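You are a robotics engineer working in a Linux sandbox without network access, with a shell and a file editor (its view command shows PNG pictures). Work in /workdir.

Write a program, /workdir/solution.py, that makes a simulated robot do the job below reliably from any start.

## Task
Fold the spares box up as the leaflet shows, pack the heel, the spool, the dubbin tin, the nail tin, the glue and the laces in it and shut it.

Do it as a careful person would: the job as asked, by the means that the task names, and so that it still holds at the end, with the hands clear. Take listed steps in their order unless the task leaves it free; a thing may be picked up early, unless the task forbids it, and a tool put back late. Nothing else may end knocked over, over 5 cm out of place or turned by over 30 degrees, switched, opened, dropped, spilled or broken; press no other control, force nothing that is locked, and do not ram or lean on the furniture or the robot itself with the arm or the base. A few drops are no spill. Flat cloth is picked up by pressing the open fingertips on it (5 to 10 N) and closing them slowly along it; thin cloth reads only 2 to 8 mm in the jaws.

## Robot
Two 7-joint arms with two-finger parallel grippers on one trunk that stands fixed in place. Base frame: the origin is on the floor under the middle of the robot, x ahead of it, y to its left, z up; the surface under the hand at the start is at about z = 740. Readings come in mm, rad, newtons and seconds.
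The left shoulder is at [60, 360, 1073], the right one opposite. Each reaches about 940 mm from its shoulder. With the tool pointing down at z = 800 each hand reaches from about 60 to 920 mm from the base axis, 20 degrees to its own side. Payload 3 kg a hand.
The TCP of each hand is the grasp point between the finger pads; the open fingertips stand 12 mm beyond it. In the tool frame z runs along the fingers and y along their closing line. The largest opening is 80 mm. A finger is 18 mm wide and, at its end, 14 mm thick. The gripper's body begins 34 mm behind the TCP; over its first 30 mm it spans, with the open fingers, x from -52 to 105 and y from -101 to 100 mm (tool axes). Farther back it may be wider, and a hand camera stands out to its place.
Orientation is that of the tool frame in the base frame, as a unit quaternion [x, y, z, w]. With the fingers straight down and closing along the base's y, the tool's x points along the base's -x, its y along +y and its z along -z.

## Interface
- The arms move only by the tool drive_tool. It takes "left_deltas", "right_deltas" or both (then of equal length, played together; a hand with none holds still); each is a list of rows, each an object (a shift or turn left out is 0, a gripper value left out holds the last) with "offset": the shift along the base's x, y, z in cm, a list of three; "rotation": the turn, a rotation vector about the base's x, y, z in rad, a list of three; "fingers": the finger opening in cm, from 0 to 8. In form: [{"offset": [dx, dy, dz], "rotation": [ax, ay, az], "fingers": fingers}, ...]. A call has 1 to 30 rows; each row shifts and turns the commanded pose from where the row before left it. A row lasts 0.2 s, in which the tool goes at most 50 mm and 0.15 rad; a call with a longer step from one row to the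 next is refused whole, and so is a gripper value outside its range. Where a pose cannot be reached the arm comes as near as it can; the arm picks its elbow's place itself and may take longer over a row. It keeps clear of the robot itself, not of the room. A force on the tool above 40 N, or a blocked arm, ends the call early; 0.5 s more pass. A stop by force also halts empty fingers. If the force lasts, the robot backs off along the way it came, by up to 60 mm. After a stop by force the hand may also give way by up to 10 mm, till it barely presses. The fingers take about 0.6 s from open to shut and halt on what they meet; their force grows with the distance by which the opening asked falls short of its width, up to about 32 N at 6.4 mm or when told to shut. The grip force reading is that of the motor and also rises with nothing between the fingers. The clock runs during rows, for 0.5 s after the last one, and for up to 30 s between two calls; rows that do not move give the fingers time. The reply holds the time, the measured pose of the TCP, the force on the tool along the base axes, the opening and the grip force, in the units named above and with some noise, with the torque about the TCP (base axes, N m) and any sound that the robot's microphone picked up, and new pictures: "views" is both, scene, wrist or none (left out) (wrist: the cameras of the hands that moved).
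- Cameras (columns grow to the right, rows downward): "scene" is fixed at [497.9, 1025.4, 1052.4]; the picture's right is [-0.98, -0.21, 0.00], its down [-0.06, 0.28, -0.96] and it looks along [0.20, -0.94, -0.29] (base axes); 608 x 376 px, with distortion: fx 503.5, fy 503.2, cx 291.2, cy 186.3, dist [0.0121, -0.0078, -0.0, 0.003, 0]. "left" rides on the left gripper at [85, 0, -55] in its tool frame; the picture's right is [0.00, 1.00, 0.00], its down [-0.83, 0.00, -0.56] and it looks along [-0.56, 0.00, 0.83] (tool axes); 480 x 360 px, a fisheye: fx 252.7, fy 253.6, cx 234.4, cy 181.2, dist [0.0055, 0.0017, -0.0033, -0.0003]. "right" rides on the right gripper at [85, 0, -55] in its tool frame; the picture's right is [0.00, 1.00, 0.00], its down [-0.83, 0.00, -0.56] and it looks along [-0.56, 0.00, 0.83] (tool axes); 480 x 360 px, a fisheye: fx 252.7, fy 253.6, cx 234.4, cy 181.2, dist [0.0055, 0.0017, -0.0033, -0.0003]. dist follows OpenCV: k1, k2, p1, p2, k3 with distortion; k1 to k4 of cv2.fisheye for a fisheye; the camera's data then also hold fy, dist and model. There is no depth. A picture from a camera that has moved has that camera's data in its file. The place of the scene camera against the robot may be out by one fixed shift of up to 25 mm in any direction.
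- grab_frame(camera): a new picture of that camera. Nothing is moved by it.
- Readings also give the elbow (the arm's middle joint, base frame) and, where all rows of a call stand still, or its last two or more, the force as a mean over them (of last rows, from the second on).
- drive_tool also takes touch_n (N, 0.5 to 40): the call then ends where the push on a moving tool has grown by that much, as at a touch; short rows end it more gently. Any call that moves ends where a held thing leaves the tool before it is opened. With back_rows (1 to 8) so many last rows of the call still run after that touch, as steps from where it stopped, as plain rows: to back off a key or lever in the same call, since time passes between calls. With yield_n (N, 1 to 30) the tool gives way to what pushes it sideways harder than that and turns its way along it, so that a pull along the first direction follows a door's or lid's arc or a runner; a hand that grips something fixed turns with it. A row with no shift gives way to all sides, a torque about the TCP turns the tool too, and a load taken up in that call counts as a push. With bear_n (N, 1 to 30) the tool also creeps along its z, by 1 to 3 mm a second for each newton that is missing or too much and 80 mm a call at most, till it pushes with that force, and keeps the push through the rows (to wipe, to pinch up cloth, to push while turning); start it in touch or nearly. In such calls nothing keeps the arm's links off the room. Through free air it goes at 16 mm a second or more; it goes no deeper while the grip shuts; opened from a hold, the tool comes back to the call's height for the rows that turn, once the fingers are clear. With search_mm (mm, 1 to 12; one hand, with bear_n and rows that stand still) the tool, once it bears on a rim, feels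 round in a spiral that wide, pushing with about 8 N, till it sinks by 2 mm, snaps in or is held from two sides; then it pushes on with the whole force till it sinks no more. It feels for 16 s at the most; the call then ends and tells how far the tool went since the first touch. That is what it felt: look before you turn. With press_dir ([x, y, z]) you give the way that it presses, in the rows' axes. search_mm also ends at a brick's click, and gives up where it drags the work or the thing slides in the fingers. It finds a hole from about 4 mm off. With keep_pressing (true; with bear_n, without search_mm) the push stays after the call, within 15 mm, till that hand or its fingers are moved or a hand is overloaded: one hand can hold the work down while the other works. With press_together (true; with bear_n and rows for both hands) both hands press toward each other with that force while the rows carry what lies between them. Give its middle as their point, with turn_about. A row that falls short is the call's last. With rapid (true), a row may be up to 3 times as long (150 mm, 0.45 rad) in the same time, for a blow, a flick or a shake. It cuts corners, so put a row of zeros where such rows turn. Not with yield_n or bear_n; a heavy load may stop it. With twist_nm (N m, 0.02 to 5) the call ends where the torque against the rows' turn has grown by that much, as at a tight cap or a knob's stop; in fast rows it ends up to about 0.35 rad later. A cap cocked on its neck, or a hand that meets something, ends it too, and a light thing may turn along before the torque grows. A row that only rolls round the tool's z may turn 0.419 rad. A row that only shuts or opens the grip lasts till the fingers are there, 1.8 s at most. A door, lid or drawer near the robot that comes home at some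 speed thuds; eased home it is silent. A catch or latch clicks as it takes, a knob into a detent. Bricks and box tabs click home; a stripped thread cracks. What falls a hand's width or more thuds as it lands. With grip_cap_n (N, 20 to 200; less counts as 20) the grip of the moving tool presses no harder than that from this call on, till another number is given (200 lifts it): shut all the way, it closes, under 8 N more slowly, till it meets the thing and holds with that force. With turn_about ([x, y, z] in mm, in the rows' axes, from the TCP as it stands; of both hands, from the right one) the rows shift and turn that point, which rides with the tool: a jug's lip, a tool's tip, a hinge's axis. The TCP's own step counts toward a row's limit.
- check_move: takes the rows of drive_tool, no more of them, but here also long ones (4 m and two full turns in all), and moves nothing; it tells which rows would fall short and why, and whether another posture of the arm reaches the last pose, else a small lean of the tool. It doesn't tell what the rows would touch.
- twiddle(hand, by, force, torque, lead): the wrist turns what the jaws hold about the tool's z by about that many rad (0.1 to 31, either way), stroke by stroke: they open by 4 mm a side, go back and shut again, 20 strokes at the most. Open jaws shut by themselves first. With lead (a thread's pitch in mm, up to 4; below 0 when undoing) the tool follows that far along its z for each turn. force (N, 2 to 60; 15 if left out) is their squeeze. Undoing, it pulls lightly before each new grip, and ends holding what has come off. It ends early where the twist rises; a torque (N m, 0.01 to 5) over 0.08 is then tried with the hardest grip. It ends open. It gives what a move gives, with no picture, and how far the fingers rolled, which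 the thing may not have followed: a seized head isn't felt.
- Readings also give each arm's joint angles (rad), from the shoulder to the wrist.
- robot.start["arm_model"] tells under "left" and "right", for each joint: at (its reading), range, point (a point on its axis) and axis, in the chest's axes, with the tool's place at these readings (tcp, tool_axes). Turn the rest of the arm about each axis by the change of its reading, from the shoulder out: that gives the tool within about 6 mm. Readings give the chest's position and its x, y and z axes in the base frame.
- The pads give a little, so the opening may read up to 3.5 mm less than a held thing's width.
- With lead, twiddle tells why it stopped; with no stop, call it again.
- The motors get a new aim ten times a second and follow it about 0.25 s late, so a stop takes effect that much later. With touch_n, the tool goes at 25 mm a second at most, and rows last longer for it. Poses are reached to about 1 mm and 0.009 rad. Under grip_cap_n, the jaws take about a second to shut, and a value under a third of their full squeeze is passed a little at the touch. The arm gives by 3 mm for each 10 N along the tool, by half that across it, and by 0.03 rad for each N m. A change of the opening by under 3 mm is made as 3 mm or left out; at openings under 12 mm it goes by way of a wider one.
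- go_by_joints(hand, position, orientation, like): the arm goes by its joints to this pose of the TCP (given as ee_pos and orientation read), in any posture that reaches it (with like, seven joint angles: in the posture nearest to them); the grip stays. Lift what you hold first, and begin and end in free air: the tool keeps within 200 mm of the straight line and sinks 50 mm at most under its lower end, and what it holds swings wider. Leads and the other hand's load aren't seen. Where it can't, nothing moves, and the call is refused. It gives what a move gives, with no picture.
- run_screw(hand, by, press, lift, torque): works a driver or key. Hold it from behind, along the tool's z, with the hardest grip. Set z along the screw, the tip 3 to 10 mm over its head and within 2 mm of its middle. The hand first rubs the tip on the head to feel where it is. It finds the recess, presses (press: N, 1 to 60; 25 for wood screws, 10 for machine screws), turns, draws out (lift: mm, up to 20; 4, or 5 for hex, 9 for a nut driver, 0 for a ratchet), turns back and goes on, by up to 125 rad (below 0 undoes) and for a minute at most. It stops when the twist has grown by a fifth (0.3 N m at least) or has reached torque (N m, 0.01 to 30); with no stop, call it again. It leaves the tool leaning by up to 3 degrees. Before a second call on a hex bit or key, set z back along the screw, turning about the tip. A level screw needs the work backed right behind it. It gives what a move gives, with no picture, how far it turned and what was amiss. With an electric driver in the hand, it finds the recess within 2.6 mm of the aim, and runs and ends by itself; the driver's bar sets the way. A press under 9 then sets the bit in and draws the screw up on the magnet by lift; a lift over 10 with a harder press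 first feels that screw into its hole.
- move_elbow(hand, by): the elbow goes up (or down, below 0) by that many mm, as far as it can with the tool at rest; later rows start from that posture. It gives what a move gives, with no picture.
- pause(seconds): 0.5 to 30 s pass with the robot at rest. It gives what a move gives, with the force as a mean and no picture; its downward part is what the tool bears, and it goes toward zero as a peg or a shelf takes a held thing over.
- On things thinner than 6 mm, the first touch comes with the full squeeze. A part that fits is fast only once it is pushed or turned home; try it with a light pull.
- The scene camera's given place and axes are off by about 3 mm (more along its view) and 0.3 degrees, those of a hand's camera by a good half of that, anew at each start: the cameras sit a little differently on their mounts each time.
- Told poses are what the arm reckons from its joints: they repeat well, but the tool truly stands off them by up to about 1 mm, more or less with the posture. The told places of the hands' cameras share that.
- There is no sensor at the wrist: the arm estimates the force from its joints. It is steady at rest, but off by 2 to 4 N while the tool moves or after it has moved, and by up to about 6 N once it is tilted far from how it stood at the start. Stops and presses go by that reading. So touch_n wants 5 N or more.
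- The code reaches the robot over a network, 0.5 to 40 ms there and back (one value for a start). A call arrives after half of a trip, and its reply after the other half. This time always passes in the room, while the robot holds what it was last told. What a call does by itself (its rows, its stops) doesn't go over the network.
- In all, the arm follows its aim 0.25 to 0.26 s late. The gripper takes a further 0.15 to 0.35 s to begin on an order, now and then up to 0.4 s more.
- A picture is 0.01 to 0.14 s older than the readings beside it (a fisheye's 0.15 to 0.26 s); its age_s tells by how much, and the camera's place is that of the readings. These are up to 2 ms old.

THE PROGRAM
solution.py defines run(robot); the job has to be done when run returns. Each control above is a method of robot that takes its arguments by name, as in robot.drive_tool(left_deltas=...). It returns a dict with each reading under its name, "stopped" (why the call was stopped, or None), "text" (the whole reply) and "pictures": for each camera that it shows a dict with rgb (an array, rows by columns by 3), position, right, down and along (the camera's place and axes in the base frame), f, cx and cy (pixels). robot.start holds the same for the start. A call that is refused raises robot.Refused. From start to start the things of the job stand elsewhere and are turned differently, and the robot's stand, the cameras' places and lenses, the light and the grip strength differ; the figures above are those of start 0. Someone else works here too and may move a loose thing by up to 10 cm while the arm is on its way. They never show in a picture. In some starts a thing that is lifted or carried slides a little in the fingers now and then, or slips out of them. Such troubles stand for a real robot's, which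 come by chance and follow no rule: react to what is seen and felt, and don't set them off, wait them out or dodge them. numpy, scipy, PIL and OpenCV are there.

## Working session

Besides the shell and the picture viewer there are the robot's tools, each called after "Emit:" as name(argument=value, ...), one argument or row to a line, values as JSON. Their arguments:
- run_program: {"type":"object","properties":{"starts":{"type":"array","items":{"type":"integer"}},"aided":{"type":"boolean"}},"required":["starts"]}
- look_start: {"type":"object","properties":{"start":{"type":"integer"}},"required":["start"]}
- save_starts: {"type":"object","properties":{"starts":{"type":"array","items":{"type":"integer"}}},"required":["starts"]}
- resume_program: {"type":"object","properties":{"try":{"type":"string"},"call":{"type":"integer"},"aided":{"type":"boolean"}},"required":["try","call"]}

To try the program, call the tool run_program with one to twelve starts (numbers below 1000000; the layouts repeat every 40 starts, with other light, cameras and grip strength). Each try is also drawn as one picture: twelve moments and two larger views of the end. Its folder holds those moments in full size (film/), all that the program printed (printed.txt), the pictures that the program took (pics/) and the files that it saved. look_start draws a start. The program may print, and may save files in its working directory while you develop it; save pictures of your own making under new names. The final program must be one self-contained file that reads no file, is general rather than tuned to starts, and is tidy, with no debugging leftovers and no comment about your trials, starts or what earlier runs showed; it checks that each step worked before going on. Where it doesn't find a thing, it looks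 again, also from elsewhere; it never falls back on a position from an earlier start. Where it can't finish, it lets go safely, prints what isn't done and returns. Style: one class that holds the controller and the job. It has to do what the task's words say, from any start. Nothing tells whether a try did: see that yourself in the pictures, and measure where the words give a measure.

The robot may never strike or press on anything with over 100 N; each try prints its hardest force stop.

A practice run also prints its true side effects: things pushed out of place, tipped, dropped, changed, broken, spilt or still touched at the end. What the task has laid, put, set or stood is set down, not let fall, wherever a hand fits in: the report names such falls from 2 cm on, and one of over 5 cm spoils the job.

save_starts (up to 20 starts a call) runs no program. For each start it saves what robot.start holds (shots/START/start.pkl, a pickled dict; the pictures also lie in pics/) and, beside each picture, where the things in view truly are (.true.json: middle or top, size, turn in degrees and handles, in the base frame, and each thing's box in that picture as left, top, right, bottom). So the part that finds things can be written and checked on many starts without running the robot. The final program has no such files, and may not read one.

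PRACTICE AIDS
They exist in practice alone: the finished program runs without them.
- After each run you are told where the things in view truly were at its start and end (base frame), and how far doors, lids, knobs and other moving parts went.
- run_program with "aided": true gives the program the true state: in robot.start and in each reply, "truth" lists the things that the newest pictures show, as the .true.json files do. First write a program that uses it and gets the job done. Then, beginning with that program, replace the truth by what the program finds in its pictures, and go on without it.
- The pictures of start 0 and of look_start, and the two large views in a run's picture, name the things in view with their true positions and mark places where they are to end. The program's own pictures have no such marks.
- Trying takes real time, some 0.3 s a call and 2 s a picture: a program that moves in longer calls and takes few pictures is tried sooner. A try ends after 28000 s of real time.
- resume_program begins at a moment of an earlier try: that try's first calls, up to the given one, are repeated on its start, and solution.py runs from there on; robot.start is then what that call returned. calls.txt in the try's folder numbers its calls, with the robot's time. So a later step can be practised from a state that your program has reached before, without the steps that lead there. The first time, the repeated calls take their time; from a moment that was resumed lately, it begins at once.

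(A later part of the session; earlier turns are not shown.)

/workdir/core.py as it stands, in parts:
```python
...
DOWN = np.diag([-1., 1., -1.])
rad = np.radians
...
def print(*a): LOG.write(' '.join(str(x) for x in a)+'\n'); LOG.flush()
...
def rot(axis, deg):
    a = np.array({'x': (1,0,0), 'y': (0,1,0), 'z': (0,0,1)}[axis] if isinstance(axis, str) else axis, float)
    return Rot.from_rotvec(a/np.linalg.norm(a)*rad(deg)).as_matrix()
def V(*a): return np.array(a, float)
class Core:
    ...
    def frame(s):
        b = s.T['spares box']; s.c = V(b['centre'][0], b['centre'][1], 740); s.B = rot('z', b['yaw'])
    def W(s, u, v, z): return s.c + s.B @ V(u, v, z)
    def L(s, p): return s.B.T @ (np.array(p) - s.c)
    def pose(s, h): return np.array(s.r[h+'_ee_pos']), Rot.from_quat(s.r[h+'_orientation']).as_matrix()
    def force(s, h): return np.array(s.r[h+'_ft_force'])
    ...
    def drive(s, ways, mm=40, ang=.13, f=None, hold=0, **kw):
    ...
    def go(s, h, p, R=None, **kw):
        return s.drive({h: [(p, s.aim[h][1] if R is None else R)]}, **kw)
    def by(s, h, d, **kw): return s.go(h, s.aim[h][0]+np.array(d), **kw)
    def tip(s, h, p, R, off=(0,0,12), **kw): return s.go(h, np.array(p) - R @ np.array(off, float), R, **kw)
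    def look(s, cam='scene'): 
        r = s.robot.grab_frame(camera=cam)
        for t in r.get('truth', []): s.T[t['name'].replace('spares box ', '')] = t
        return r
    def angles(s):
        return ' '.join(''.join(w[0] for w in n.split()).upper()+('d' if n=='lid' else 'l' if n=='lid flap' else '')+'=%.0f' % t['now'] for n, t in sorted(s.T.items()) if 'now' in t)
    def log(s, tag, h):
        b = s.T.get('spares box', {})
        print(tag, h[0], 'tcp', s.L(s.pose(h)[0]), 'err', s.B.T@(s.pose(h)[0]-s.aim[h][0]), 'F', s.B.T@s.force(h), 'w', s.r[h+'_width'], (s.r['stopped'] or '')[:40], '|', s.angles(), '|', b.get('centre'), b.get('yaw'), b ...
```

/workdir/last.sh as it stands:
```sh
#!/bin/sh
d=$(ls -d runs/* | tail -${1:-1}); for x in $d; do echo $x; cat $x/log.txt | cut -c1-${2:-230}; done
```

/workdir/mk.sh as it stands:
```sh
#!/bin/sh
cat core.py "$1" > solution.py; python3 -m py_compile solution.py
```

```bash
cd /workdir
python3 - <<'EOF'
s=open('core.py').read()
s=s.replace("for n, t in sorted(s.T.items()) if 'now' in t)","for n, t in sorted(s.T.items()) if abs(t.get('now', 0)) > .4)").replace("'=%.0f'","'=%.1f'")
s=s.replace("b.get('centre'), b.get('yaw'), b.get('tilt')","'%d %d %d y%d t%d' % (*b['centre'], b['yaw'], b['tilt']) if b else ''")
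s=s.replace("'w', s.r[h+'_width'], ","")
open('core.py','w').write(s)
EOF
cat > e3.py <<'EOF'
def run(robot):
    s = Core(robot); s.frame(); t0 = time.time()
    s.go('left', s.W(-60, 200, 250), s.B @ DOWN, views='wrist')
    x = s.c[0]
    if abs(x-547) < 3: h, g, hp, hinge, out, L = 'left', 'right', (-140, -50), V(-148, 83.5, 1.5), V(0,1,0), 59.5
    elif abs(x-512) < 3: h, g, hp, hinge, out, L = 'left', 'right', (40, -20), V(110.5, 20, 1.5), V(1,0,0), 52.5
    else: h, g, hp, hinge, out, L = 'right', 'left', (0, 40), V(0, -87, 1.5), V(0,-1,0), 112
    if out[0] == 1: h, g, hp, hinge, out = 'left', 'right', (60, 0), V(-110.5, 0, 1.5), V(-1,0,0)
    s.tip(g, s.W(*hp, 15), s.B @ rot('z', 0 if out[0] else -90 if g == 'left' else 90) @ rot('y', -15 if out[0] else 0) @ rot('z', 180 if out[0] and 0 else 0) @ DOWN if 0 else s.B @ (rot('x', 25) @ rot('z', 90) if g == 'right' else rot('x', -25) @ rot('z', -90)) @ DOWN, f=0)
    s.by(g, (0,0,-25), touch_n=5, mm=3)
    s.by(g, (0,0,0), bear_n=20, keep_pressing=True, hold=4, press_dir=[0,0,-1]); s.log('hold', g)
    R = s.B @ (DOWN if out[0] else rot('z', -90*out[1]*-1) @ DOWN)
    if out[1] == 1: R = s.B @ rot('z', -90) @ DOWN
    if out[1] == -1: R = s.B @ rot('z', 90) @ DOWN
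    Z = V(0,0,1)
    e = hinge + out*(L+8.5+4); e[2] = 15
    s.tip(h, s.W(*e), R, f=0)
    s.by(h, (0,0,-30), touch_n=5, mm=2); s.log('down', h)
    s.by(h, (0,0,.3), hold=2); f0 = s.force(h)
    s.by(h, s.B@-out*10, touch_n=6, mm=1); s.log('edge', h)
    p0 = s.L(s.aim[h][0]) - out*2.0
    s.go(h, s.W(*p0), hold=2); s.log('comp', h)
    def at(a): return s.W(*(p0 + out*(L-2)*(np.cos(rad(a))-1) + Z*L*np.sin(rad(a))))
    for a in (4, 8, 12, 16, 20):
        s.go(h, at(a), mm=3, hold=1); s.log(f'arc{a}', h)
    s.by(h, s.B@out*15, mm=5, hold=2); s.log('off', h)
    s.by(h, (0,0,0), hold=15); s.log('later', h)
    name = 'left back ear' if out[1] == 1 else 'front wall' if out[1] == -1 else 'left side'
    a0 = s.T[name]['now']
    if a0 < 3: return
    # corner on the face
    s.go(h, s.W(*(p0+out*8)), mm=10)
    s.by(h, s.B@-out*25, touch_n=6, mm=1); s.log('edge', h)
    p1 = s.L(s.aim[h][0]) - out*1.5
    def at2(a): return s.W(*(p1 + out*L*(np.cos(rad(a))-np.cos(rad(a0))) + Z*L*(np.sin(rad(a))-np.sin(rad(a0)))))
    for a in (20, 30, 45, 60):
        s.drive({h: [(at2(b), R) for b in (a-7, a)]}, mm=4, hold=1); s.log(f'arc{a}', h)
    s.by(h, s.B@out*30, mm=5, hold=2); s.log('off', h)
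    if out[1] == -1: return
    for a in (75, 90, 105, 120, 135):
        zt = 26
        x = (L*np.cos(rad(a)) if a < 90 else (zt-1.5)/np.tan(rad(a))) + 1.5/np.sin(rad(a)) + 8.5
        q = hinge + out*x; q[2] = zt
        b = hinge + out*(L+8); b[2] = zt
        s.tip(h, s.W(*b), R, mm=15)
        s.tip(h, s.W(*q), R, mm=8, hold=2); s.log(f'push{a}', h)
        s.tip(h, s.W(*b), R, mm=15, hold=1); s.log('off', h)
    s.by(h, (0,0,0), hold=25); s.log('later', h)
    print(time.time()-t0, s.r['time_s'])
EOF
./mk.sh e3.py
```

```text
(no output)
```

Emit:
run_program(
  starts=[25,30,20],
  aided=true,
)

```text
start 25: the program ran to its end; ended at 29 s after 16 calls; force stops 0; side effects: spares box left side is still touched; picture: runs/007_start25/film.png
truly, at the start (base frame, mm): spares box middle [547.0, 175.0, 741.0], turned 4.0 degrees; heel middle [661.0, -84.0, 748.0], turned -75.0 degrees; spares box inside top [547.0, 176.0, 743.0], turned 4.0 degrees; spool middle [450.0, -274.0, 751.0], turned -110.0 degrees; dubbin tin middle [614.0, -225.0, 748.0], turned 166.0 degrees; nail tin middle [803.0, -208.0, 748.0], turned -138.0 degrees; glue middle [492.0, -135.0, 749.0], turned 87.0 degrees; laces middle [698.0, -216.0, 749.0], turned -7.0 degrees; spares box right side middle [685.0, 185.0, 741.0], turned to 0.0 degrees (shut 90.0, open 0.0); spares box right front ear middle [693.0, 73.0, 741.0], turned to -0.0 degrees (shut 90.0, open 0.0); spares box front wall middle [555.0, 62.0, 741.0], turned to -0.0 degrees (shut 90.0, open 0.0); spares box wall top middle [558.0, 32.0, 741.0], turned to -0.0 degrees (shut 90.0, open 0.0); spares box inner wall middle [560.0, 3.0, 741.0], turned to -0.0 degrees (shut 90.0, open 0.0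); spares box right back ear middle [676.0, 297.0, 741.0], turned to 0.0 degrees (shut 90.0, open 0.0); leaflet middle [904.0, 130.0, 873.0], turned -90.0 degrees; spares box back wall middle [538.0, 287.0, 741.0], turned to -0.0 degrees (shut 90.0, open 0.0)
truly, at the end (base frame, mm): spares box middle [547.0, 175.0, 742.0], turned 4.0 degrees; heel middle [661.0, -84.0, 748.0], turned -75.0 degrees; spares box inside top [547.0, 177.0, 743.0], turned 4.0 degrees; dubbin tin middle [614.0, -225.0, 748.0], turned 166.0 degrees; nail tin middle [803.0, -208.0, 748.0], turned -138.0 degrees; glue middle [492.0, -135.0, 749.0], turned 87.0 degrees; laces middle [698.0, -216.0, 749.0], turned -7.0 degrees; spares box left side middle [409.0, 164.0, 741.0], turned to -0.1 degrees (shut 90.0, open 0.0); spares box left back ear middle [401.0, 277.0, 742.0], turned to 1.0 degrees (shut 90.0, open 0.0); spares box left front ear middle [418.0, 52.0, 742.0], turned to 0.5 degrees (shut 90.0, open 0.0); spares box left lid wing middle [403.0, 389.0, 741.0], turned to -0.0 degrees (shut 90.0, open 0.0); spares box front wall middle [556.0, 62.0, 742.0], turned to 0.0 degrees (shut 90.0, open 0.0); spares box back wall middle [539.0, 288.0, 742.0], turned to -0.1 degrees (shut 90.0, open 0.0); spares box lid middle [530.0, 396.0, 742.0], turned to 0.0 degrees (shut 90.0, open 0.0); spares box wall top middle [558.0, 32.0, 742.0], turned to -0.0 degrees (shut 90.0, open 0.0); spares box inner wall middle [560.0, 3.0, 742.0], turned to -0.0 degrees (shut 90.0, open 0.0)
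truly, parts that move: spares box right side turns from 90 (shut) to 0 (open) degrees: 0 at the start, 0 to 0 on the way, 0 at the end; spares box right front ear turns from 90 (shut) to 0 (open) degrees: -0 at the start, -0 to -0 on the way, -0 at the end; spares box front wall turns from 90 (shut) to 0 (open) degrees: -0 at the start, -0 to -0 on the way, 0 at the end; spares box wall top turns from 90 (shut) to 0 (open) degrees: -0 at the start, -0 to -0 on the way, -0 at the end; spares box inner wall turns from 90 (shut) to 0 (open) degrees: -0 at the start, -0 to -0 on the way, -0 at the end; spares box right back ear turns from 90 (shut) to 0 (open) degrees: 0 at the start, 0 to 0 on the way, 0 at the end; spares box back wall turns from 90 (shut) to 0 (open) degrees: -0 at the start, -0.1 to -0 on the way, -0.1 at the end; spares box lid turns from 90 (shut) to 0 (open) degrees: 0 at the start, 0 to 0.1 on the way, 0 at the end

start 30: the program ran to its end; ended at 29 s after 16 calls; force stops 0; side effects: spares box is still touched; picture: runs/007_start30/film.png
truly, at the start (base frame, mm): spares box middle [512.0, 126.0, 741.0], turned 11.0 degrees; heel middle [706.0, -129.0, 748.0], turned -102.0 degrees; spares box inside top [512.0, 127.0, 743.0], turned 11.0 degrees; spool middle [673.0, -286.0, 751.0], turned -104.0 degrees; dubbin tin middle [553.0, -304.0, 748.0], turned 21.0 degrees; nail tin middle [582.0, -145.0, 748.0], turned -157.0 degrees; glue middle [404.0, -170.0, 749.0], turned -44.0 degrees; laces middle [547.0, -221.0, 749.0], turned -9.0 degrees; spares box right side middle [648.0, 152.0, 741.0], turned to 0.0 degrees (shut 90.0, open 0.0); spares box back wall middle [491.0, 237.0, 741.0], turned to -0.0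 degrees (shut 90.0, open 0.0); spares box right back ear middle [627.0, 262.0, 741.0], turned to 0.0 degrees (shut 90.0, open 0.0); spares box front wall middle [534.0, 15.0, 741.0], turned to -0.0 degrees (shut 90.0, open 0.0); spares box right front ear middle [669.0, 41.0, 741.0], turned to -0.0 degrees (shut 90.0, open 0.0); spares box wall top middle [539.0, -15.0, 741.0], turned to -0.0 degrees (shut 90.0, open 0.0); spares box left side middle [377.0, 100.0, 741.0], turned to 0.0 degrees (shut 90.0, open 0.0); spares box inner wall middle [545.0, -44.0, 741.0], turned to -0.0 degrees (shut 90.0, open 0.0)
truly, at the end (base frame, mm): spares box middle [515.0, 127.0, 741.0], turned 11.0 degrees; heel middle [706.0, -129.0, 748.0], turned -102.0 degrees; spares box inside top [515.0, 129.0, 743.0], turned 11.0 degrees; spool middle [673.0, -286.0, 751.0], turned -104.0 degrees; dubbin tin middle [553.0, -304.0, 748.0], turned 21.0 degrees; nail tin middle [582.0, -145.0, 748.0], turned -157.0 degrees; glue middle [404.0, -170.0, 749.0], turned -44.0 degrees; laces middle [547.0, -221.0, 749.0], turned -9.0 degrees; spares box left side middle [379.0, 101.0, 742.0], turned to 0.8 degrees (shut 90.0, open 0.0); spares box right side middle [651.0, 153.0, 742.0], turned to 0.1 degrees (shut 90.0, open 0.0); spares box left front ear middle [401.0, -9.0, 742.0], turned to -0.0 degrees (shut 90.0, open 0.0); spares box front wall middle [536.0, 16.0, 741.0], turned to 0.0 degrees (shut 90.0, open 0.0); spares box left back ear middle [358.0, 212.0, 742.0], turned to 0.0 degrees (shut 90.0, open 0.0); spares box right front ear middle [672.0, 42.0, 742.0], turned to 0.0 degrees (shut 90.0, open 0.0); spares box back wall middle [494.0, 238.0, 741.0], turned to 0.0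 degrees (shut 90.0, open 0.0); spares box right back ear middle [630.0, 263.0, 742.0], turned to 0.1 degrees (shut 90.0, open 0.0)
truly, parts that move: spares box right side turns from 90 (shut) to 0 (open) degrees: 0 at the start, 0 to 0.1 on the way, 0.1 at the end; spares box back wall turns from 90 (shut) to 0 (open) degrees: -0 at the start, -0 to -0 on the way, 0 at the end; spares box right back ear turns from 90 (shut) to 0 (open) degrees: 0 at the start, 0 to 0.1 on the way, 0.1 at the end; spares box front wall turns from 90 (shut) to 0 (open) degrees: -0 at the start, -0 to -0 on the way, 0 at the end; spares box right front ear turns from 90 (shut) to 0 (open) degrees: -0 at the start, -0 to -0 on the way, 0 at the end; spares box wall top turns from 90 (shut) to 0 (open) degrees: -0 at the start, -0 to -0 on the way, -0 at the end; spares box left side turns from 90 (shut) to 0 (open) degrees: 0 at the start, 0 to 2 on the way, 0.8 at the end; spares box inner wall turns from 90 (shut) to 0 (open) degrees: -0 at the start, -0 to -0 on the way, -0 at the end

start 20: the program ran to its end; ended at 30 s after 16 calls; force stops 0; side effects: spares box is still touched; picture: runs/007_start20/film.png
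truly, at the start (base frame, mm): spares box middle [645.0, 107.0, 741.0], turned -8.0 degrees; heel middle [835.0, -292.0, 748.0], turned 89.0 degrees; spares box inside top [645.0, 109.0, 743.0], turned -8.0 degrees; spool middle [630.0, -179.0, 751.0], turned 96.0 degrees; dubbin tin middle [699.0, -207.0, 748.0], turned -157.0 degrees; nail tin middle [899.0, -376.0, 748.0], turned 111.0 degrees; glue middle [671.0, -334.0, 749.0], turned -151.0 degrees; laces middle [574.0, -322.0, 749.0], turned 61.0 degrees; spares box back wall middle [661.0, 219.0, 741.0], turned to -0.0 degrees (shut 90.0, open 0.0); spares box inner wall middle [620.0, -63.0, 741.0], turned to -0.0 degrees (shut 90.0, open 0.0); spares box right side middle [782.0, 87.0, 741.0], turned to 0.0 degrees (shut 90.0, open 0.0); spares box front wall middle [628.0, -5.0, 741.0], turned to -0.0 degrees (shut 90.0, open 0.0); spares box left side middle [508.0, 127.0, 741.0], turned to 0.0 degrees (shut 90.0, open 0.0); spares box wall top middle [624.0, -34.0, 741.0], turned to -0.0 degrees (shut 90.0, open 0.0); spares box right back ear middle [798.0, 199.0, 741.0], turned to 0.0 degrees (shut 90.0, open 0.0); spares box left back ear middle [525.0, 239.0, 741.0], turned to 0.0 degrees (shut 90.0, open 0.0)
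truly, at the end (base frame, mm): spares box middle [646.0, 107.0, 741.0], turned -8.0 degrees; heel middle [835.0, -292.0, 748.0], turned 89.0 degrees; spares box inside top [646.0, 109.0, 743.0], turned -8.0 degrees; spool middle [630.0, -179.0, 751.0], turned 96.0 degrees; dubbin tin middle [699.0, -207.0, 748.0], turned -157.0 degrees; nail tin middle [899.0, -376.0, 748.0], turned 111.0 degrees; glue middle [671.0, -334.0, 749.0], turned -151.0 degrees; laces middle [574.0, -322.0, 749.0], turned 61.0 degrees; spares box inner wall middle [620.0, -63.0, 743.0], turned to 0.3 degrees (shut 90.0, open 0.0); spares box back wall middle [662.0, 219.0, 741.0], turned to 0.1 degrees (shut 90.0, open 0.0); spares box wall top middle [625.0, -34.0, 742.0], turned to 0.5 degrees (shut 90.0, open 0.0); spares box front wall middle [629.0, -5.0, 742.0], turned to 0.9 degrees (shut 90.0, open 0.0); spares box left side middle [509.0, 127.0, 742.0], turned to 0.0 degrees (shut 90.0, open 0.0); spares box right side middle [782.0, 87.0, 741.0], turned to 0.0 degrees (shut 90.0, open 0.0); spares box left back ear middle [525.0, 239.0, 742.0], turned to 0.1 degrees (shut 90.0, open 0.0); spares box right back ear middle [799.0, 198.0, 742.0], turned to 0.1 degrees (shut 90.0, open 0.0)
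truly, parts that move: spares box back wall turns from 90 (shut) to 0 (open) degrees: -0 at the start, -0 to 0.1 on the way, 0.1 at the end; spares box inner wall turns from 90 (shut) to 0 (open) degrees: -0 at the start, -0 to 0.3 on the way, 0.3 at the end; spares box right side turns from 90 (shut) to 0 (open) degrees: 0 at the start, 0 to 0 on the way, 0 at the end; spares box front wall turns from 90 (shut) to 0 (open) degrees: -0 at the start, -0 to 0.9 on the way, 0.9 at the end; spares box left side turns from 90 (shut) to 0 (open) degrees: 0 at the start, 0 to 0 on the way, 0 at the end; spares box wall top turns from 90 (shut) to 0 (open) degrees: -0 at the start, -0 to 0.5 on the way, 0.5 at the end; spares box right back ear turns from 90 (shut) to 0 (open) degrees: 0 at the start, 0 to 0.1 on the way, 0.1 at the end; spares box left back ear turns from 90 (shut) to 0 (open) degrees: 0 at the start, 0 to 0.1 on the way, 0.1 at the end
```

```bash
cd /workdir; ./last.sh 3
```

```text
runs/007_start20
hold l tcp [ 0.1 45.6 17.6] err [0. 0. 0.] F [-5.8  1.4 19. ]  |  | 645 107 741 y-8 t0 
down r tcp [  -0.3 -210.9   12.6] err [0. 0. 0.] F [ 1.2 -2.1 -0.5] stopped in row 10 (right hand): the forc |  | 645 107 741 y-8 t0 
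edge r tcp [   0.2 -205.9   13. ] err [0. 0. 0.] F [ 1.  -3.1 -1.8] stopped in row 8 (right hand): the force |  | 645 107 741 y-8 t0 
comp r tcp [   0.6 -205.8   12.5] err [ 0.5 -1.9 -0.5] F [ 2.  -6.6 -1.6]  |  | 645 107 741 y-8 t0 
arc4 r tcp [   0.4 -203.9   20.5] err [ 0.2 -0.3 -0.3] F [-0.  -2.5 -2.6]  | FW=0.9 WT=0.5 | 645 107 741 y-8 t0 
arc8 r tcp [  -0.1 -203.    28.1] err [-0.2 -0.2 -0.5] F [ 1.7 -1.7 -2.7]  | FW=0.9 WT=0.5 | 645 107 741 y-8 t0 
arc12 r tcp [   0.2 -201.2   36.1] err [ 0.1  0.2 -0.2] F [ 1.7 -2.  -1.6]  | FW=0.9 WT=0.5 | 646 107 741 y-8 t0 
arc16 r tcp [   0.1 -199.6   44. ] err [-0.1 -0.   0.1] F [ 0.8 -1.9 -2.4]  | FW=0.9 WT=0.5 | 646 107 741 y-8 t0 
arc20 r tcp [   0.  -196.9   51.1] err [-0.1  0.3 -0.2] F [ 2.4 -2.3 -2.1]  | FW=0.9 WT=0.5 | 646 107 741 y-8 t0 
off r tcp [  -0.3 -212.2   50.8] err [-0.4  0.  -0.5] F [ 2.2  0.1 -3.3]  | FW=0.9 WT=0.5 | 646 107 741 y-8 t0 
later r tcp [  -0.4 -212.2   50.7] err [-0.5  0.  -0.6] F [ 2.1  0.2 -3.2]  | FW=0.9 WT=0.5 | 646 107 741 y-8 t0 
runs/007_start25
hold r tcp [-140.   -55.5   17.7] err [0. 0. 0.] F [-4.8 -4.4 19.1]  |  | 547 175 742 y4 t0 
down l tcp [-148.4  154.4   12.6] err [0. 0. 0.] F [-0.6 -0.3  1.6] stopped in row 9 (left hand): the force  | LFE=0.5 | 547 175 742 y4 t0 
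edge l tcp [-148.8  150.9   13. ] err [0. 0. 0.] F [-1.3  0.4  1.8] stopped in row 7 (left hand): the force  | LFE=0.5 | 547 175 742 y4 t0 
comp l tcp [-148.6  150.7   13. ] err [0.2 1.9 0. ] F [-1.5  5.8  3.2]  | LFE=0.5 | 547 175 742 y4 t0 
arc4 l tcp [-148.6  150.4   16.6] err [ 0.3  1.7 -0.6] F [-3.1  5.9  1.2]  | LBE=3.7 LFE=0.5 | 547 175 742 y4 t0 
arc8 l tcp [-148.4  148.2   21.4] err [ 0.4 -0.1  0.1] F [ 0.2  0.9 -0.4]  | LBE=1.0 LFE=0.5 | 547 175 742 y4 t0 
arc12 l tcp [-148.7  147.1   25.3] err [ 0.1 -0.5 -0.1] F [ 0.1 -0.3 -1.6]  | LBE=1.0 LFE=0.5 | 547 175 742 y4 t0 
arc16 l tcp [-147.9  145.9   29.6] err [ 1.  -0.8  0.2] F [-0.2  0.1 -1.2]  | LBE=1.0 LFE=0.5 | 547 175 742 y4 t0 
arc20 l tcp [-148.1  145.    33.3] err [ 0.7 -0.4 -0.1] F [-0.2  1.  -1. ]  | LBE=1.0 LFE=0.5 | 547 175 742 y4 t0 
off l tcp [-148.2  160.1   33.4] err [ 0.6 -0.3  0. ] F [ 1.1 -0.3  0.9]  | LBE=1.0 LFE=0.5 | 547 175 742 y4 t0 
later l tcp [-148.2  160.1   33.4] err [ 0.6 -0.3  0. ] F [ 1.2 -0.4  0.9]  | LBE=1.0 LFE=0.5 | 547 175 742 y4 t0 
runs/007_start30
hold r tcp [61.  -4.7 18.2] err [0. 0. 0.] F [-5.3 -2.8 18.9]  |  | 513 126 741 y11 t0 
down l tcp [-176.5   -0.1   12.8] err [0. 0. 0.] F [-0.2  0.2 -0.6] stopped in row 9 (left hand): the force  |  | 513 126 741 y11 t0 
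edge l tcp [-170.6   -0.4   12.8] err [0. 0. 0.] F [-0.9 -2.1 -0.7] stopped in row 8 (left hand): the force  |  | 515 127 741 y11 t0 
comp l tcp [-170.4   -0.2   12.7] err [-1.8  0.2 -0.1] F [-4.6 -0.9  0.1]  |  | 515 127 741 y11 t0 
arc4 l tcp [-170.3   -0.2   15.7] err [-1.8  0.1 -0.8] F [-5.2 -1.1 -2.4]  | LS=2.0 | 515 127 741 y11 t0 
arc8 l tcp [-168.4   -0.5   19.9] err [-0.3 -0.1 -0.2] F [ 0.4 -0.3 -2.4]  | LS=0.8 | 515 127 741 y11 t0 
arc12 l tcp [-167.6   -0.8   23.8] err [-0.1 -0.5  0.1] F [ 0.8 -0.2 -2.1]  | LS=0.8 | 515 127 741 y11 t0 
arc16 l tcp [-167.4   -0.7   26.9] err [-0.8 -0.3 -0.4] F [-0.6 -0.5 -2.2]  | LS=0.8 | 515 127 741 y11 t0 
arc20 l tcp [-165.7   -0.7   30.1] err [-0.1 -0.3 -0.7] F [ 0.3 -1.4 -0.3]  | LS=0.8 | 515 127 741 y11 t0 
off l tcp [-180.9   -0.9   31.1] err [-0.3 -0.5  0.3] F [ 0.  -0.4 -2.4]  | LS=0.8 | 515 127 741 y11 t0 
later l tcp [-180.9   -0.8   31. ] err [-0.3 -0.4  0.2] F [ 0.1 -0.5 -2.5]  | LS=0.8 | 515 127 741 y11 t0 
```

```bash
cd /workdir
cat > e4.py <<'EOF'
def run(robot):
    s = Core(robot); s.frame(); t0 = time.time()
    s.go('left', s.W(-60, 200, 250), s.B @ DOWN, views='wrist')
    x = s.c[0]; h, g = 'left', 'right'; Z = V(0,0,1)
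    if abs(x-512) < 3: hp, hinge, out, L, name = (70, -10), V(-110.5, 0, 1.5), V(-1,0,0), 52.5, 'left side'
    else: hp, hinge, out, L, name = (-140, -50), V(-148, 83.5, 1.5), V(0,1,0), 59.5, 'left back ear'
    s.tip(g, s.W(*hp, 15), s.B @ rot('x', 20) @ rot('z', 90) @ DOWN, f=0)
    s.by(g, (0,0,-25), touch_n=5, mm=3)
    s.by(g, (0,0,0), bear_n=30, keep_pressing=True, hold=4, press_dir=[0,0,-1]); s.log('hold', g)
    ax = np.cross(out, Z)
    for mode, N in (('side', 10), ('pad', 10), ('side', 18), ('pad', 18)):
        if mode == 'side':
            R = s.B @ (DOWN if out[0] else rot('z', -90) @ DOWN); off = V(0,0,12) + R.T @ s.B @ (-out*8.5); w = 0
        else:
            R0 = (rot('z', -90) @ DOWN if out[0] else DOWN)
            R = s.B @ rot(ax, -6) @ R0; w = 50; off = V(0,0,12) + R0.T @ (out*w/2)
        e = hinge + out*(L+4); e[2] = 15
        s.tip(h, s.W(*e)+V(0,0,30), R, off, f=w)
        s.tip(h, s.W(*e), R, off)
        s.by(h, (0,0,-30), touch_n=5, mm=2); s.log(f'{mode} {N} down', h)
        s.by(h, (0,0,.2), hold=2); s.log('free', h)
        s.by(h, s.B@-out*10, touch_n=5, mm=1)
        for k in range(9):
            a = rad(max(s.T[name]['now'], 0))
            d = out*np.cos(a) + Z*np.sin(a); t = -out*np.sin(a) + Z*np.cos(a)
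            s.by(h, s.B@t*(0 if k == 0 else 2 if k < 4 else 4), mm=1, hold=1, bear_n=N, press_dir=list(s.B@-d), keep_pressing=True); s.log('lift', h)
            if k > 1 and s.T[name]['now'] < np.degrees(a)-.3: break
        s.by(h, s.B@out*15+Z*3, mm=5, hold=2); s.log('off', h)
        s.by(h, (0,0,30))
        s.c[:2] = s.T['spares box']['centre'][:2]
        if s.T[name]['now'] > 3: break
EOF
./mk.sh e4.py
```

```text
(no output)
```

Emit:
run_program(
  starts=[25,30],
  aided=true,
)

```text
start 25: the program ran to its end; ended at 49 s after 32 calls; force stops 0; side effects: spares box left side is still touched; picture: runs/008_start25/film.png
truly, at the start (base frame, mm): spares box middle [547.0, 175.0, 741.0], turned 4.0 degrees; heel middle [661.0, -84.0, 748.0], turned -75.0 degrees; spares box inside top [547.0, 176.0, 743.0], turned 4.0 degrees; spool middle [450.0, -274.0, 751.0], turned -110.0 degrees; dubbin tin middle [614.0, -225.0, 748.0], turned 166.0 degrees; nail tin middle [803.0, -208.0, 748.0], turned -138.0 degrees; glue middle [492.0, -135.0, 749.0], turned 87.0 degrees; laces middle [698.0, -216.0, 749.0], turned -7.0 degrees; spares box right side middle [685.0, 185.0, 741.0], turned to 0.0 degrees (shut 90.0, open 0.0); spares box right front ear middle [693.0, 73.0, 741.0], turned to -0.0 degrees (shut 90.0, open 0.0); spares box front wall middle [555.0, 62.0, 741.0], turned to -0.0 degrees (shut 90.0, open 0.0); spares box wall top middle [558.0, 32.0, 741.0], turned to -0.0 degrees (shut 90.0, open 0.0); spares box inner wall middle [560.0, 3.0, 741.0], turned to -0.0 degrees (shut 90.0, open 0.0); spares box right back ear middle [676.0, 297.0, 741.0], turned to 0.0 degrees (shut 90.0, open 0.0); leaflet middle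 [904.0, 130.0, 873.0], turned -90.0 degrees; spares box back wall middle [538.0, 287.0, 741.0], turned to -0.0 degrees (shut 90.0, open 0.0)
truly, at the end (base frame, mm): spares box middle [548.0, 176.0, 742.0], turned 5.0 degrees; heel middle [661.0, -84.0, 748.0], turned -75.0 degrees; spares box inside top [548.0, 177.0, 743.0], turned 5.0 degrees; dubbin tin middle [614.0, -225.0, 748.0], turned 166.0 degrees; nail tin middle [803.0, -208.0, 748.0], turned -138.0 degrees; glue middle [492.0, -135.0, 749.0], turned 87.0 degrees; laces middle [698.0, -216.0, 749.0], turned -7.0 degrees; spares box left side middle [410.0, 165.0, 741.0], turned to -0.2 degrees (shut 90.0, open 0.0); spares box left front ear middle [419.0, 52.0, 742.0], turned to 1.3 degrees (shut 90.0, open 0.0); spares box left back ear middle [401.0, 277.0, 745.0], turned to 7.4 degrees (shut 90.0, open 0.0); spares box left lid wing middle [403.0, 389.0, 742.0], turned to 0.0 degrees (shut 90.0, open 0.0); spares box front wall middle [557.0, 63.0, 742.0], turned to 0.0 degrees (shut 90.0, open 0.0); spares box back wall middle [539.0, 289.0, 742.0], turned to -0.0 degrees (shut 90.0, open 0.0); spares box wall top middle [559.0, 33.0, 742.0], turned to -0.0 degrees (shut 90.0, open 0.0); spares box inner wall middle [561.0, 4.0, 742.0], turned to -0.0 degrees (shut 90.0, open 0.0); spares box lid middle [530.0, 396.0, 742.0], turned to 0.0 degrees (shut 90.0, open 0.0)
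truly, parts that move: spares box right side turns from 90 (shut) to 0 (open) degrees: 0 at the start, 0 to 0 on the way, 0 at the end; spares box right front ear turns from 90 (shut) to 0 (open) degrees: -0 at the start, -0 to -0 on the way, -0 at the end; spares box front wall turns from 90 (shut) to 0 (open) degrees: -0 at the start, -0 to -0 on the way, 0 at the end; spares box wall top turns from 90 (shut) to 0 (open) degrees: -0 at the start, -0 to -0 on the way, -0 at the end; spares box inner wall turns from 90 (shut) to 0 (open) degrees: -0 at the start, -0 to -0 on the way, -0 at the end; spares box right back ear turns from 90 (shut) to 0 (open) degrees: 0 at the start, 0 to 0 on the way, 0 at the end; spares box back wall turns from 90 (shut) to 0 (open) degrees: -0 at the start, -0.1 to -0 on the way, -0 at the end; spares box lid turns from 90 (shut) to 0 (open) degrees: 0 at the start, 0 to 0 on the way, 0 at the end

start 30: the program ran to its end; ended at 88 s after 68 calls; force stops 1, the hardest at 40 N; side effects: spares box is still touched; picture: runs/008_start30/film.png
truly, at the start (base frame, mm): spares box middle [512.0, 126.0, 741.0], turned 11.0 degrees; heel middle [706.0, -129.0, 748.0], turned -102.0 degrees; spares box inside top [512.0, 127.0, 743.0], turned 11.0 degrees; spool middle [673.0, -286.0, 751.0], turned -104.0 degrees; dubbin tin middle [553.0, -304.0, 748.0], turned 21.0 degrees; nail tin middle [582.0, -145.0, 748.0], turned -157.0 degrees; glue middle [404.0, -170.0, 749.0], turned -44.0 degrees; laces middle [547.0, -221.0, 749.0], turned -9.0 degrees; spares box right side middle [648.0, 152.0, 741.0], turned to 0.0 degrees (shut 90.0, open 0.0); spares box back wall middle [491.0, 237.0, 741.0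], turned to -0.0 degrees (shut 90.0, open 0.0); spares box right back ear middle [627.0, 262.0, 741.0], turned to 0.0 degrees (shut 90.0, open 0.0); spares box front wall middle [534.0, 15.0, 741.0], turned to -0.0 degrees (shut 90.0, open 0.0); spares box right front ear middle [669.0, 41.0, 741.0], turned to -0.0 degrees (shut 90.0, open 0.0); spares box wall top middle [539.0, -15.0, 741.0], turned to -0.0 degrees (shut 90.0, open 0.0); spares box left side middle [377.0, 100.0, 741.0], turned to 0.0 degrees (shut 90.0, open 0.0); spares box inner wall middle [545.0, -44.0, 741.0], turned to -0.0 degrees (shut 90.0, open 0.0)
truly, at the end (base frame, mm): spares box middle [562.0, 142.0, 741.0], turned 14.0 degrees; heel middle [706.0, -129.0, 748.0], turned -102.0 degrees; spares box inside top [562.0, 143.0, 743.0], turned 14.0 degrees; spool middle [673.0, -286.0, 751.0], turned -104.0 degrees; dubbin tin middle [553.0, -304.0, 748.0], turned 21.0 degrees; nail tin middle [582.0, -145.0, 748.0], turned -157.0 degrees; glue middle [404.0, -170.0, 749.0], turned -44.0 degrees; laces middle [547.0, -221.0, 749.0], turned -9.0 degrees; spares box left side middle [428.0, 109.0, 741.0], turned to -0.0 degrees (shut 90.0, open 0.0); spares box front wall middle [589.0, 32.0, 742.0], turned to 0.0 degrees (shut 90.0, open 0.0); spares box right side middle [696.0, 174.0, 742.0], turned to 0.1 degrees (shut 90.0, open 0.0); spares box wall top middle [596.0, 3.0, 742.0], turned to -0.0 degrees (shut 90.0, open 0.0); spares box left back ear middle [402.0, 219.0, 742.0], turned to 0.1 degrees (shut 90.0, open 0.0); spares box left front ear middle [454.0, 0.0, 742.0], turned to 0.0 degrees (shut 90.0, open 0.0); spares box back wall middle [536.0, 252.0, 741.0], turned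 to -0.0 degrees (shut 90.0, open 0.0); spares box right front ear middle [723.0, 65.0, 742.0], turned to 0.0 degrees (shut 90.0, open 0.0)
truly, parts that move: spares box right side turns from 90 (shut) to 0 (open) degrees: 0 at the start, 0 to 0.1 on the way, 0.1 at the end; spares box back wall turns from 90 (shut) to 0 (open) degrees: -0 at the start, -0 to -0 on the way, -0 at the end; spares box right back ear turns from 90 (shut) to 0 (open) degrees: 0 at the start, 0 to 0 on the way, 0 at the end; spares box front wall turns from 90 (shut) to 0 (open) degrees: -0 at the start, -0 to -0 on the way, 0 at the end; spares box right front ear turns from 90 (shut) to 0 (open) degrees: -0 at the start, -0 to -0 on the way, 0 at the end; spares box wall top turns from 90 (shut) to 0 (open) degrees: -0 at the start, -0 to -0 on the way, -0 at the end; spares box left side turns from 90 (shut) to 0 (open) degrees: 0 at the start, 0 to 1 on the way, -0 at the end; spares box inner wall turns from 90 (shut) to 0 (open) degrees: -0 at the start, -0 to -0 on the way, -0 at the end
```

```bash
cd /workdir; ./last.sh 2 | sed 's/err \[[^]]*\]//; s/stopped in row.*forc[e ]*//'
```

```text
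runs/008_start25
hold r tcp [-140.2  -54.1   17.3]  F [-6.6 -9.1 29.7]  | LFE=1.1 | 547 175 742 y4 t0 
side 10 down l tcp [-148.4  154.6   12.5]  F [ 1.5  0.6 -0.1] | LFE=1.3 | 547 175 742 y4 t0 
free l tcp [-148.3  154.6   12.7]  F [1.5 0.6 0. ]  | LFE=1.3 | 547 175 742 y4 t0 
lift l tcp [-148.6  150.6   12.6]  F [1.3 8.1 3.2]  | LFE=1.3 | 547 175 742 y4 t0 
lift l tcp [-148.4  150.8   14.4]  F [1.  8.9 1.4]  | LBE=1.7 LFE=1.3 | 547 175 742 y4 t0 
lift l tcp [-148.4  150.8   16.7]  F [1.6 8.3 1.6]  | LBE=4.0 LFE=1.3 | 547 175 742 y4 t0 
lift l tcp [-148.5  150.5   18.4]  F [ 0.4 10.4  0.9]  | LBE=4.9 LFE=1.3 | 547 175 742 y4 t0 
lift l tcp [-148.5  145.7   22.6]  F [0.2 0.3 0.9]  | LBE=1.4 LFE=1.3 | 547 175 742 y4 t0 
off l tcp [-148.5  159.9   25.5]  F [-0.4 -0.2 -0.3]  | LBE=1.4 LFE=1.3 | 547 175 742 y4 t0 
pad 10 down l tcp [-147.3  122.9   16.8]  F [ 1.5 -1.7  0. ] | LBE=1.4 LFE=1.3 | 547 175 742 y4 t0 
free l tcp [-147.2  122.8   16.9]  F [ 1.8 -1.7  0.1]  | LBE=1.4 LFE=1.3 | 548 175 742 y4 t0 
lift l tcp [-147.6  117.9   16.3]  F [1.9 9.2 3.1]  | LBE=1.1 LFE=1.3 | 548 175 742 y4 t0 
lift l tcp [-147.6  117.4   18.2]  F [1.5 9.9 0.2]  | LBE=2.9 LFE=1.3 | 548 176 742 y4 t0 
lift l tcp [-147.9  117.2   19.7]  F [ 1.4 10.9  1.1]  | LBE=4.4 LFE=1.3 | 548 176 742 y4 t0 
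lift l tcp [-147.8  117.2   22.1]  F [ 1.1  8.6 -0.9]  | LBE=6.6 LFE=1.3 | 548 176 742 y5 t0 
lift l tcp [-147.8  116.8   25.7]  F [1.3 9.1 0.7]  | LBE=10.3 LFE=1.3 | 548 176 742 y5 t0 
lift l tcp [-147.7  115.7   30.2]  F [ 1.2 10.6  1.1]  | LBE=14.7 LFE=1.3 | 548 176 742 y5 t0 
lift l tcp [-147.9  114.8   34.2]  F [ 1.4 10.5  2. ]  | LBE=18.7 LFE=1.3 | 548 176 742 y5 t0 
lift l tcp [-148.   113.4   38.1]  F [-1.2 10.7  2.8]  | LBE=22.6 LFE=1.3 | 548 176 742 y5 t0 
lift l tcp [-147.8  111.7   41.9]  F [0.6 8.6 1.3]  | LBE=26.6 LFE=1.3 | 548 176 742 y5 t0 
off l tcp [-148.1  122.7   45. ]  F [ 1.1 -0.6 -1.5]  | LBE=7.4 LFE=1.3 | 548 176 742 y5 t0 
runs/008_start30
hold r tcp [ 70.9 -14.9  17.8]  F [-10.   -6.   29.4]  |  | 513 126 741 y11 t0 
side 10 down l tcp [-175.8    0.    12.6]  F [-0.5 -0.9 -0.8] |  | 514 127 741 y11 t0 
free l tcp [-175.9   -1.    12.8]  F [ 0.2 -0.9 -1.7]  |  | 514 127 741 y11 t0 
  STOP on the tool passed its limit at 40 N (the readings are from after the stop); the commanded pose is now the measured one
lift l tcp [-169.6   -0.4   12.5]  F [ 1.  -1.3 -0.7] |  | 518 128 741 y11 t0 
lift l tcp [-160.5   -0.3   13.7]  F [-1.6 -1.9 -2.3]  |  | 525 130 741 y11 t0 
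lift l tcp [-155.1   -0.8   15.6]  F [-1.5 -2.5  0.3]  | LS=1.0 | 530 131 741 y11 t0 
lift l tcp [-148.6   -0.5   17.6]  F [-0.5 -0.2 -2.1]  | LS=1.0 | 530 131 741 y11 t0 
lift l tcp [-133.7   -0.7   21.9]  F [-0.1 -1.4 -1.5]  | LS=1.0 | 530 131 741 y11 t0 
lift l tcp [-125.    -0.8   24.4]  F [ 0.3 -0.8 -0.3]  | LS=1.0 | 530 131 741 y11 t0 
lift l tcp [-125.1   -0.6   24.3]  F [-0.  -0.6 -0.3]  | LS=1.0 | 530 131 741 y11 t0 
lift l tcp [-125.1   -0.7   24.4]  F [ 0.3 -0.6 -0.5]  | LS=1.0 | 530 131 741 y11 t0 
lift l tcp [-123.9   -0.9   24.4]  F [-0.1 -0.8 -0.9]  | LS=1.0 | 530 131 741 y11 t0 
off l tcp [-139.1    0.4   27.9]  F [ 0.4 -1.6 -1.2]  | LS=1.0 | 530 131 741 y11 t0 
pad 10 down l tcp [-147.7    1.1   15.8]  F [ 0.4 -0.7 -0.6] | LS=1.0 | 530 131 741 y11 t0 
free l tcp [-147.7    1.    15.8]  F [-0.4 -1.4 -1. ]  | LS=1.0 | 530 131 741 y11 t0 
lift l tcp [-133.6    0.8   16. ]  F [-1.5  0.6 -0.6]  |  | 540 135 741 y12 t0 
lift l tcp [-128.1    0.6   17.8]  F [-0.7  0.  -1.1]  |  | 544 135 742 y12 t0 
lift l tcp [-126.4    1.    18.5]  F [ 0.7  0.7 -2. ]  |  | 544 136 741 y12 t0 
lift l tcp [-125.2    1.6   18.7]  F [-0.3 -0.8 -2.2]  |  | 544 136 741 y12 t0 
lift l tcp [-124.7    0.7   18.5]  F [-0.2 -0.1 -1.3]  |  | 544 136 741 y12 t0 
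lift l tcp [-124.6    0.8   18.5]  F [-0.3 -0.  -1.3]  |  | 544 136 741 y12 t0 
lift l tcp [-124.6    0.8   18.5]  F [-0.4 -0.1 -1.2]  |  | 544 136 741 y12 t0 
lift l tcp [-124.6    0.8   18.5]  F [-0.3 -0.3 -1.1]  |  | 544 136 741 y12 t0 
  STOP stopped in row 1 (left hand): the arm was blocked (arm near the other arm); the commanded pose is now the measured one
lift l tcp [-124.6    0.8   18.5]  F [-0.1 -0.2 -1.3] stopped in row 1 (left hand): the arm wa |  | 544 136 741 y12 t0 
off l tcp [-139.9    0.9   21.7]  F [ 0.8 -2.2 -0.6]  |  | 544 136 741 y12 t0 
side 18 down l tcp [-176.    -0.8   12.3]  F [0.6 0.5 0.3] |  | 544 136 741 y12 t0 
free l tcp [-176.    -0.8   12.3]  F [ 1.  -0.1 -0.5]  |  | 544 136 741 y12 t0 
lift l tcp [-158.4   -0.1   12.7]  F [-1.3 -2.  -2.1]  |  | 559 141 742 y13 t0 
lift l tcp [-157.    -0.1   12.7]  F [-0.4 -1.6 -0.8]  |  | 560 141 742 y13 t0 
lift l tcp [-155.8   -0.6   12.6]  F [-0.4 -0.2 -0.4]  |  | 562 142 742 y13 t0 
lift l tcp [-155.8   -0.6   12.6]  F [-0.4 -0.2 -0.2]  |  | 562 142 741 y13 t0 
lift l tcp [-155.8   -0.6   12.6]  F [-0.4 -0.2 -0.3]  |  | 562 142 741 y13 t0 
lift l tcp [-155.8   -0.6   12.6]  F [-0.3 -0.3 -0.2]  |  | 562 142 741 y13 t0 
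lift l tcp [-155.8   -0.6   12.6]  F [-0.3 -0.1 -0.3]  |  | 562 142 741 y13 t0 
lift l tcp [-155.8   -0.6   12.6]  F [-0.4 -0.3 -0.2]  |  | 562 142 741 y13 t0 
lift l tcp [-155.8   -0.6   12.6]  F [-0.3 -0.1 -0.3]  |  | 562 142 741 y13 t0 
off l tcp [-170.3    0.    16.1]  F [-0.3 -0.4 -1.8]  |  | 562 142 741 y13 t0 
pad 18 down l tcp [-173.5   -1.5   14.4]  F [-0.2 -0.8 -0.6] |  | 562 142 742 y14 t0 
free l tcp [-173.5   -1.5   14.5]  F [-0.1 -0.5 -0.8]  |  | 562 142 742 y14 t0 
lift l tcp [-170.1   -1.6   14.6]  F [-1.2 -0.8 -1.1]  |  | 562 142 741 y14 t0 
lift l tcp [-169.1   -1.2   14.6]  F [-0.6 -0.1 -1.6]  |  | 562 142 741 y14 t0 
lift l tcp [-169.1   -1.2   14.6]  F [-0.7  0.1 -1.5]  |  | 562 142 741 y14 t0 
lift l tcp [-169.1   -1.2   14.6]  F [-0.6 -0.1 -1.6]  |  | 562 142 741 y14 t0 
lift l tcp [-169.1   -1.2   14.6]  F [-0.6  0.  -1.7]  |  | 562 142 741 y14 t0 
lift l tcp [-169.1   -1.2   14.6]  F [-0.6 -0.1 -1.6]  |  | 562 142 741 y14 t0 
lift l tcp [-169.1   -1.2   14.6]  F [-0.7  0.  -1.6]  |  | 562 142 741 y14 t0 
lift l tcp [-169.1   -1.2   14.6]  F [-0.6  0.  -1.7]  |  | 562 142 741 y14 t0 
lift l tcp [-169.1   -1.2   14.6]  F [-0.7  0.  -1.8]  |  | 562 142 741 y14 t0 
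off l tcp [-183.7   -1.6   18.4]  F [ 1.3  0.5 -0.5]  |  | 562 142 741 y14 t0 
```

```bash
cd /workdir
python3 - <<'EOF'
s=open('core.py').read()
s=s.replace("'err', s.B.T@(s.pose(h)[0]-s.aim[h][0]), ","").replace("(s.r['stopped'] or '')[:40]","'S' if s.r['stopped'] else ''")
s+='''
    def hold(s, g, p, R, n=20, f=0):
        s.tip(g, s.W(p[0], p[1], 60), s.B@R, f=f); s.tip(g, s.W(p[0], p[1], 12), s.B@R)
        s.by(g, (0,0,-20), touch_n=5, mm=3)
        s.by(g, (0,0,0), bear_n=n, keep_pressing=True, hold=3, press_dir=[0,0,-1])
    def pad(s, out, R0, beta, w, p):
        R = rot(np.cross(out, Z), -beta) @ R0
        return s.W(*p) - s.B @ R @ (V(0,0,12) + R0.T @ (out*w/2)), s.B @ R
    def peel(s, h, hinge, out, L, R0, N=10, top=50, w=50):
        def P(a, r): return hinge + (out*np.cos(rad(a)) + Z*np.sin(rad(a)))*r
        s.go(h, *s.pad(out, R0, 6, w, P(0, L+4)+Z*70), f=w)
        s.go(h, *s.pad(out, R0, 6, w, P(0, L+4)+Z*7))
        s.by(h, (0,0,-20), touch_n=5, mm=2)
        s.by(h, (0,0,.2)); s.by(h, s.B@-out*10, touch_n=5, mm=1.5); s.log('edge', h)
        s.by(h, (0,0,0), bear_n=N, press_dir=list(s.B@-out), keep_pressing=True, hold=2)
        for a0, a1 in ((0, top/2), (top/2, top)):
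            p0, R = s.aim[h]
            s.drive({h: [(p0 + s.B@(P(a, L)-P(a0, L)), R) for a in np.linspace(a0, a1, 7)[1:]]}, bear_n=N, press_dir=list(s.B@(hinge-P((a0+a1)/2, 1))), keep_pressing=True); s.log('peel', h)
        s.by(h, s.B@(out*25+Z*5), mm=8); s.log('off', h)
    def bend(s, h, hinge, out, r, R0, a0, a1, w=50, enter=True, **kw):
        def Q(a, gap=0): return hinge + (out*np.cos(rad(a)) + Z*np.sin(rad(a)))*r + (out*np.sin(rad(a)) - Z*np.cos(rad(a)))*(1.5+gap)
        def beta(a): return np.clip(95-a, 0, 32)
        if enter:
            s.go(h, *s.pad(out, R0, beta(a0), w, Q(a0)+out*30+Z*5))
        s.drive({h: [s.pad(out, R0, beta(a), w, Q(a)) for a in np.linspace(a0, a1, int(abs(a1-a0)/7)+2)]}, mm=10, **kw)
Z = V(0,0,1)
'''
open('core.py','w').write(s)
EOF
cat > e5.py <<'EOF'
def run(robot):
    s = Core(robot); s.frame(); t0 = time.time()
    s.go('left', s.W(-60, 200, 200), s.B @ DOWN, views='wrist')
    s.hold('right', (-138, -65), rot('x', 20) @ rot('z', 90) @ DOWN); s.log('hold', 'right')
    h, hinge, out, L = 'left', V(-147, 83.5, 1.5), V(0,1,0), 59.5
    s.peel(h, hinge, out, L, DOWN)
    a = 20
    for b in (70, 90, 110):
        s.bend(h, hinge, out, 48, DOWN, a, b, enter=a==20, hold=2); s.log(f'to {b}', h)
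        if b == 90: robot.pause(seconds=15); s.by(h, (0,0,0)); s.log('held', h)
        s.bend(h, hinge, out, 48, DOWN, b, b-32, enter=False, hold=2); s.log('back', h); a = b-32
    s.by(h, (0,0,60)); s.by('right', (0,0,80)); s.look('scene')
    s.hold('right', (80, -40), rot('x', 20) @ rot('z', 90) @ DOWN); s.log('hold', 'right')
    # push the ear's outer edge to raise the side
    out = V(-1,0,0); hinge = V(-110.5, 83.5, 1.5); R0 = rot('z', -90) @ DOWN
    s.go(h, *s.pad(out, R0, 0, 80, V(-175, 83.5, 90)), f=80)
    s.go(h, *s.pad(out, R0, 0, 80, V(-175, 83.5, 32)), hold=2); s.log('free', h)
    def E(a): return hinge + (out*np.cos(rad(a)) + Z*np.sin(rad(a)))*50.5 + (Z*np.cos(rad(a)) - out*np.sin(rad(a)))*31
    for a in (0, 5, 10, 20, 30, 40):
        s.go(h, *s.pad(out, R0, 0, 80, E(a)), mm=5, hold=2); s.log(f'side {a}', h)
    s.by(h, s.B@V(-35,0,0), mm=8, hold=2); s.log('off', h)
    print(time.time()-t0, s.r['time_s'])
EOF
./mk.sh e5.py
```

```text
(no output)
```

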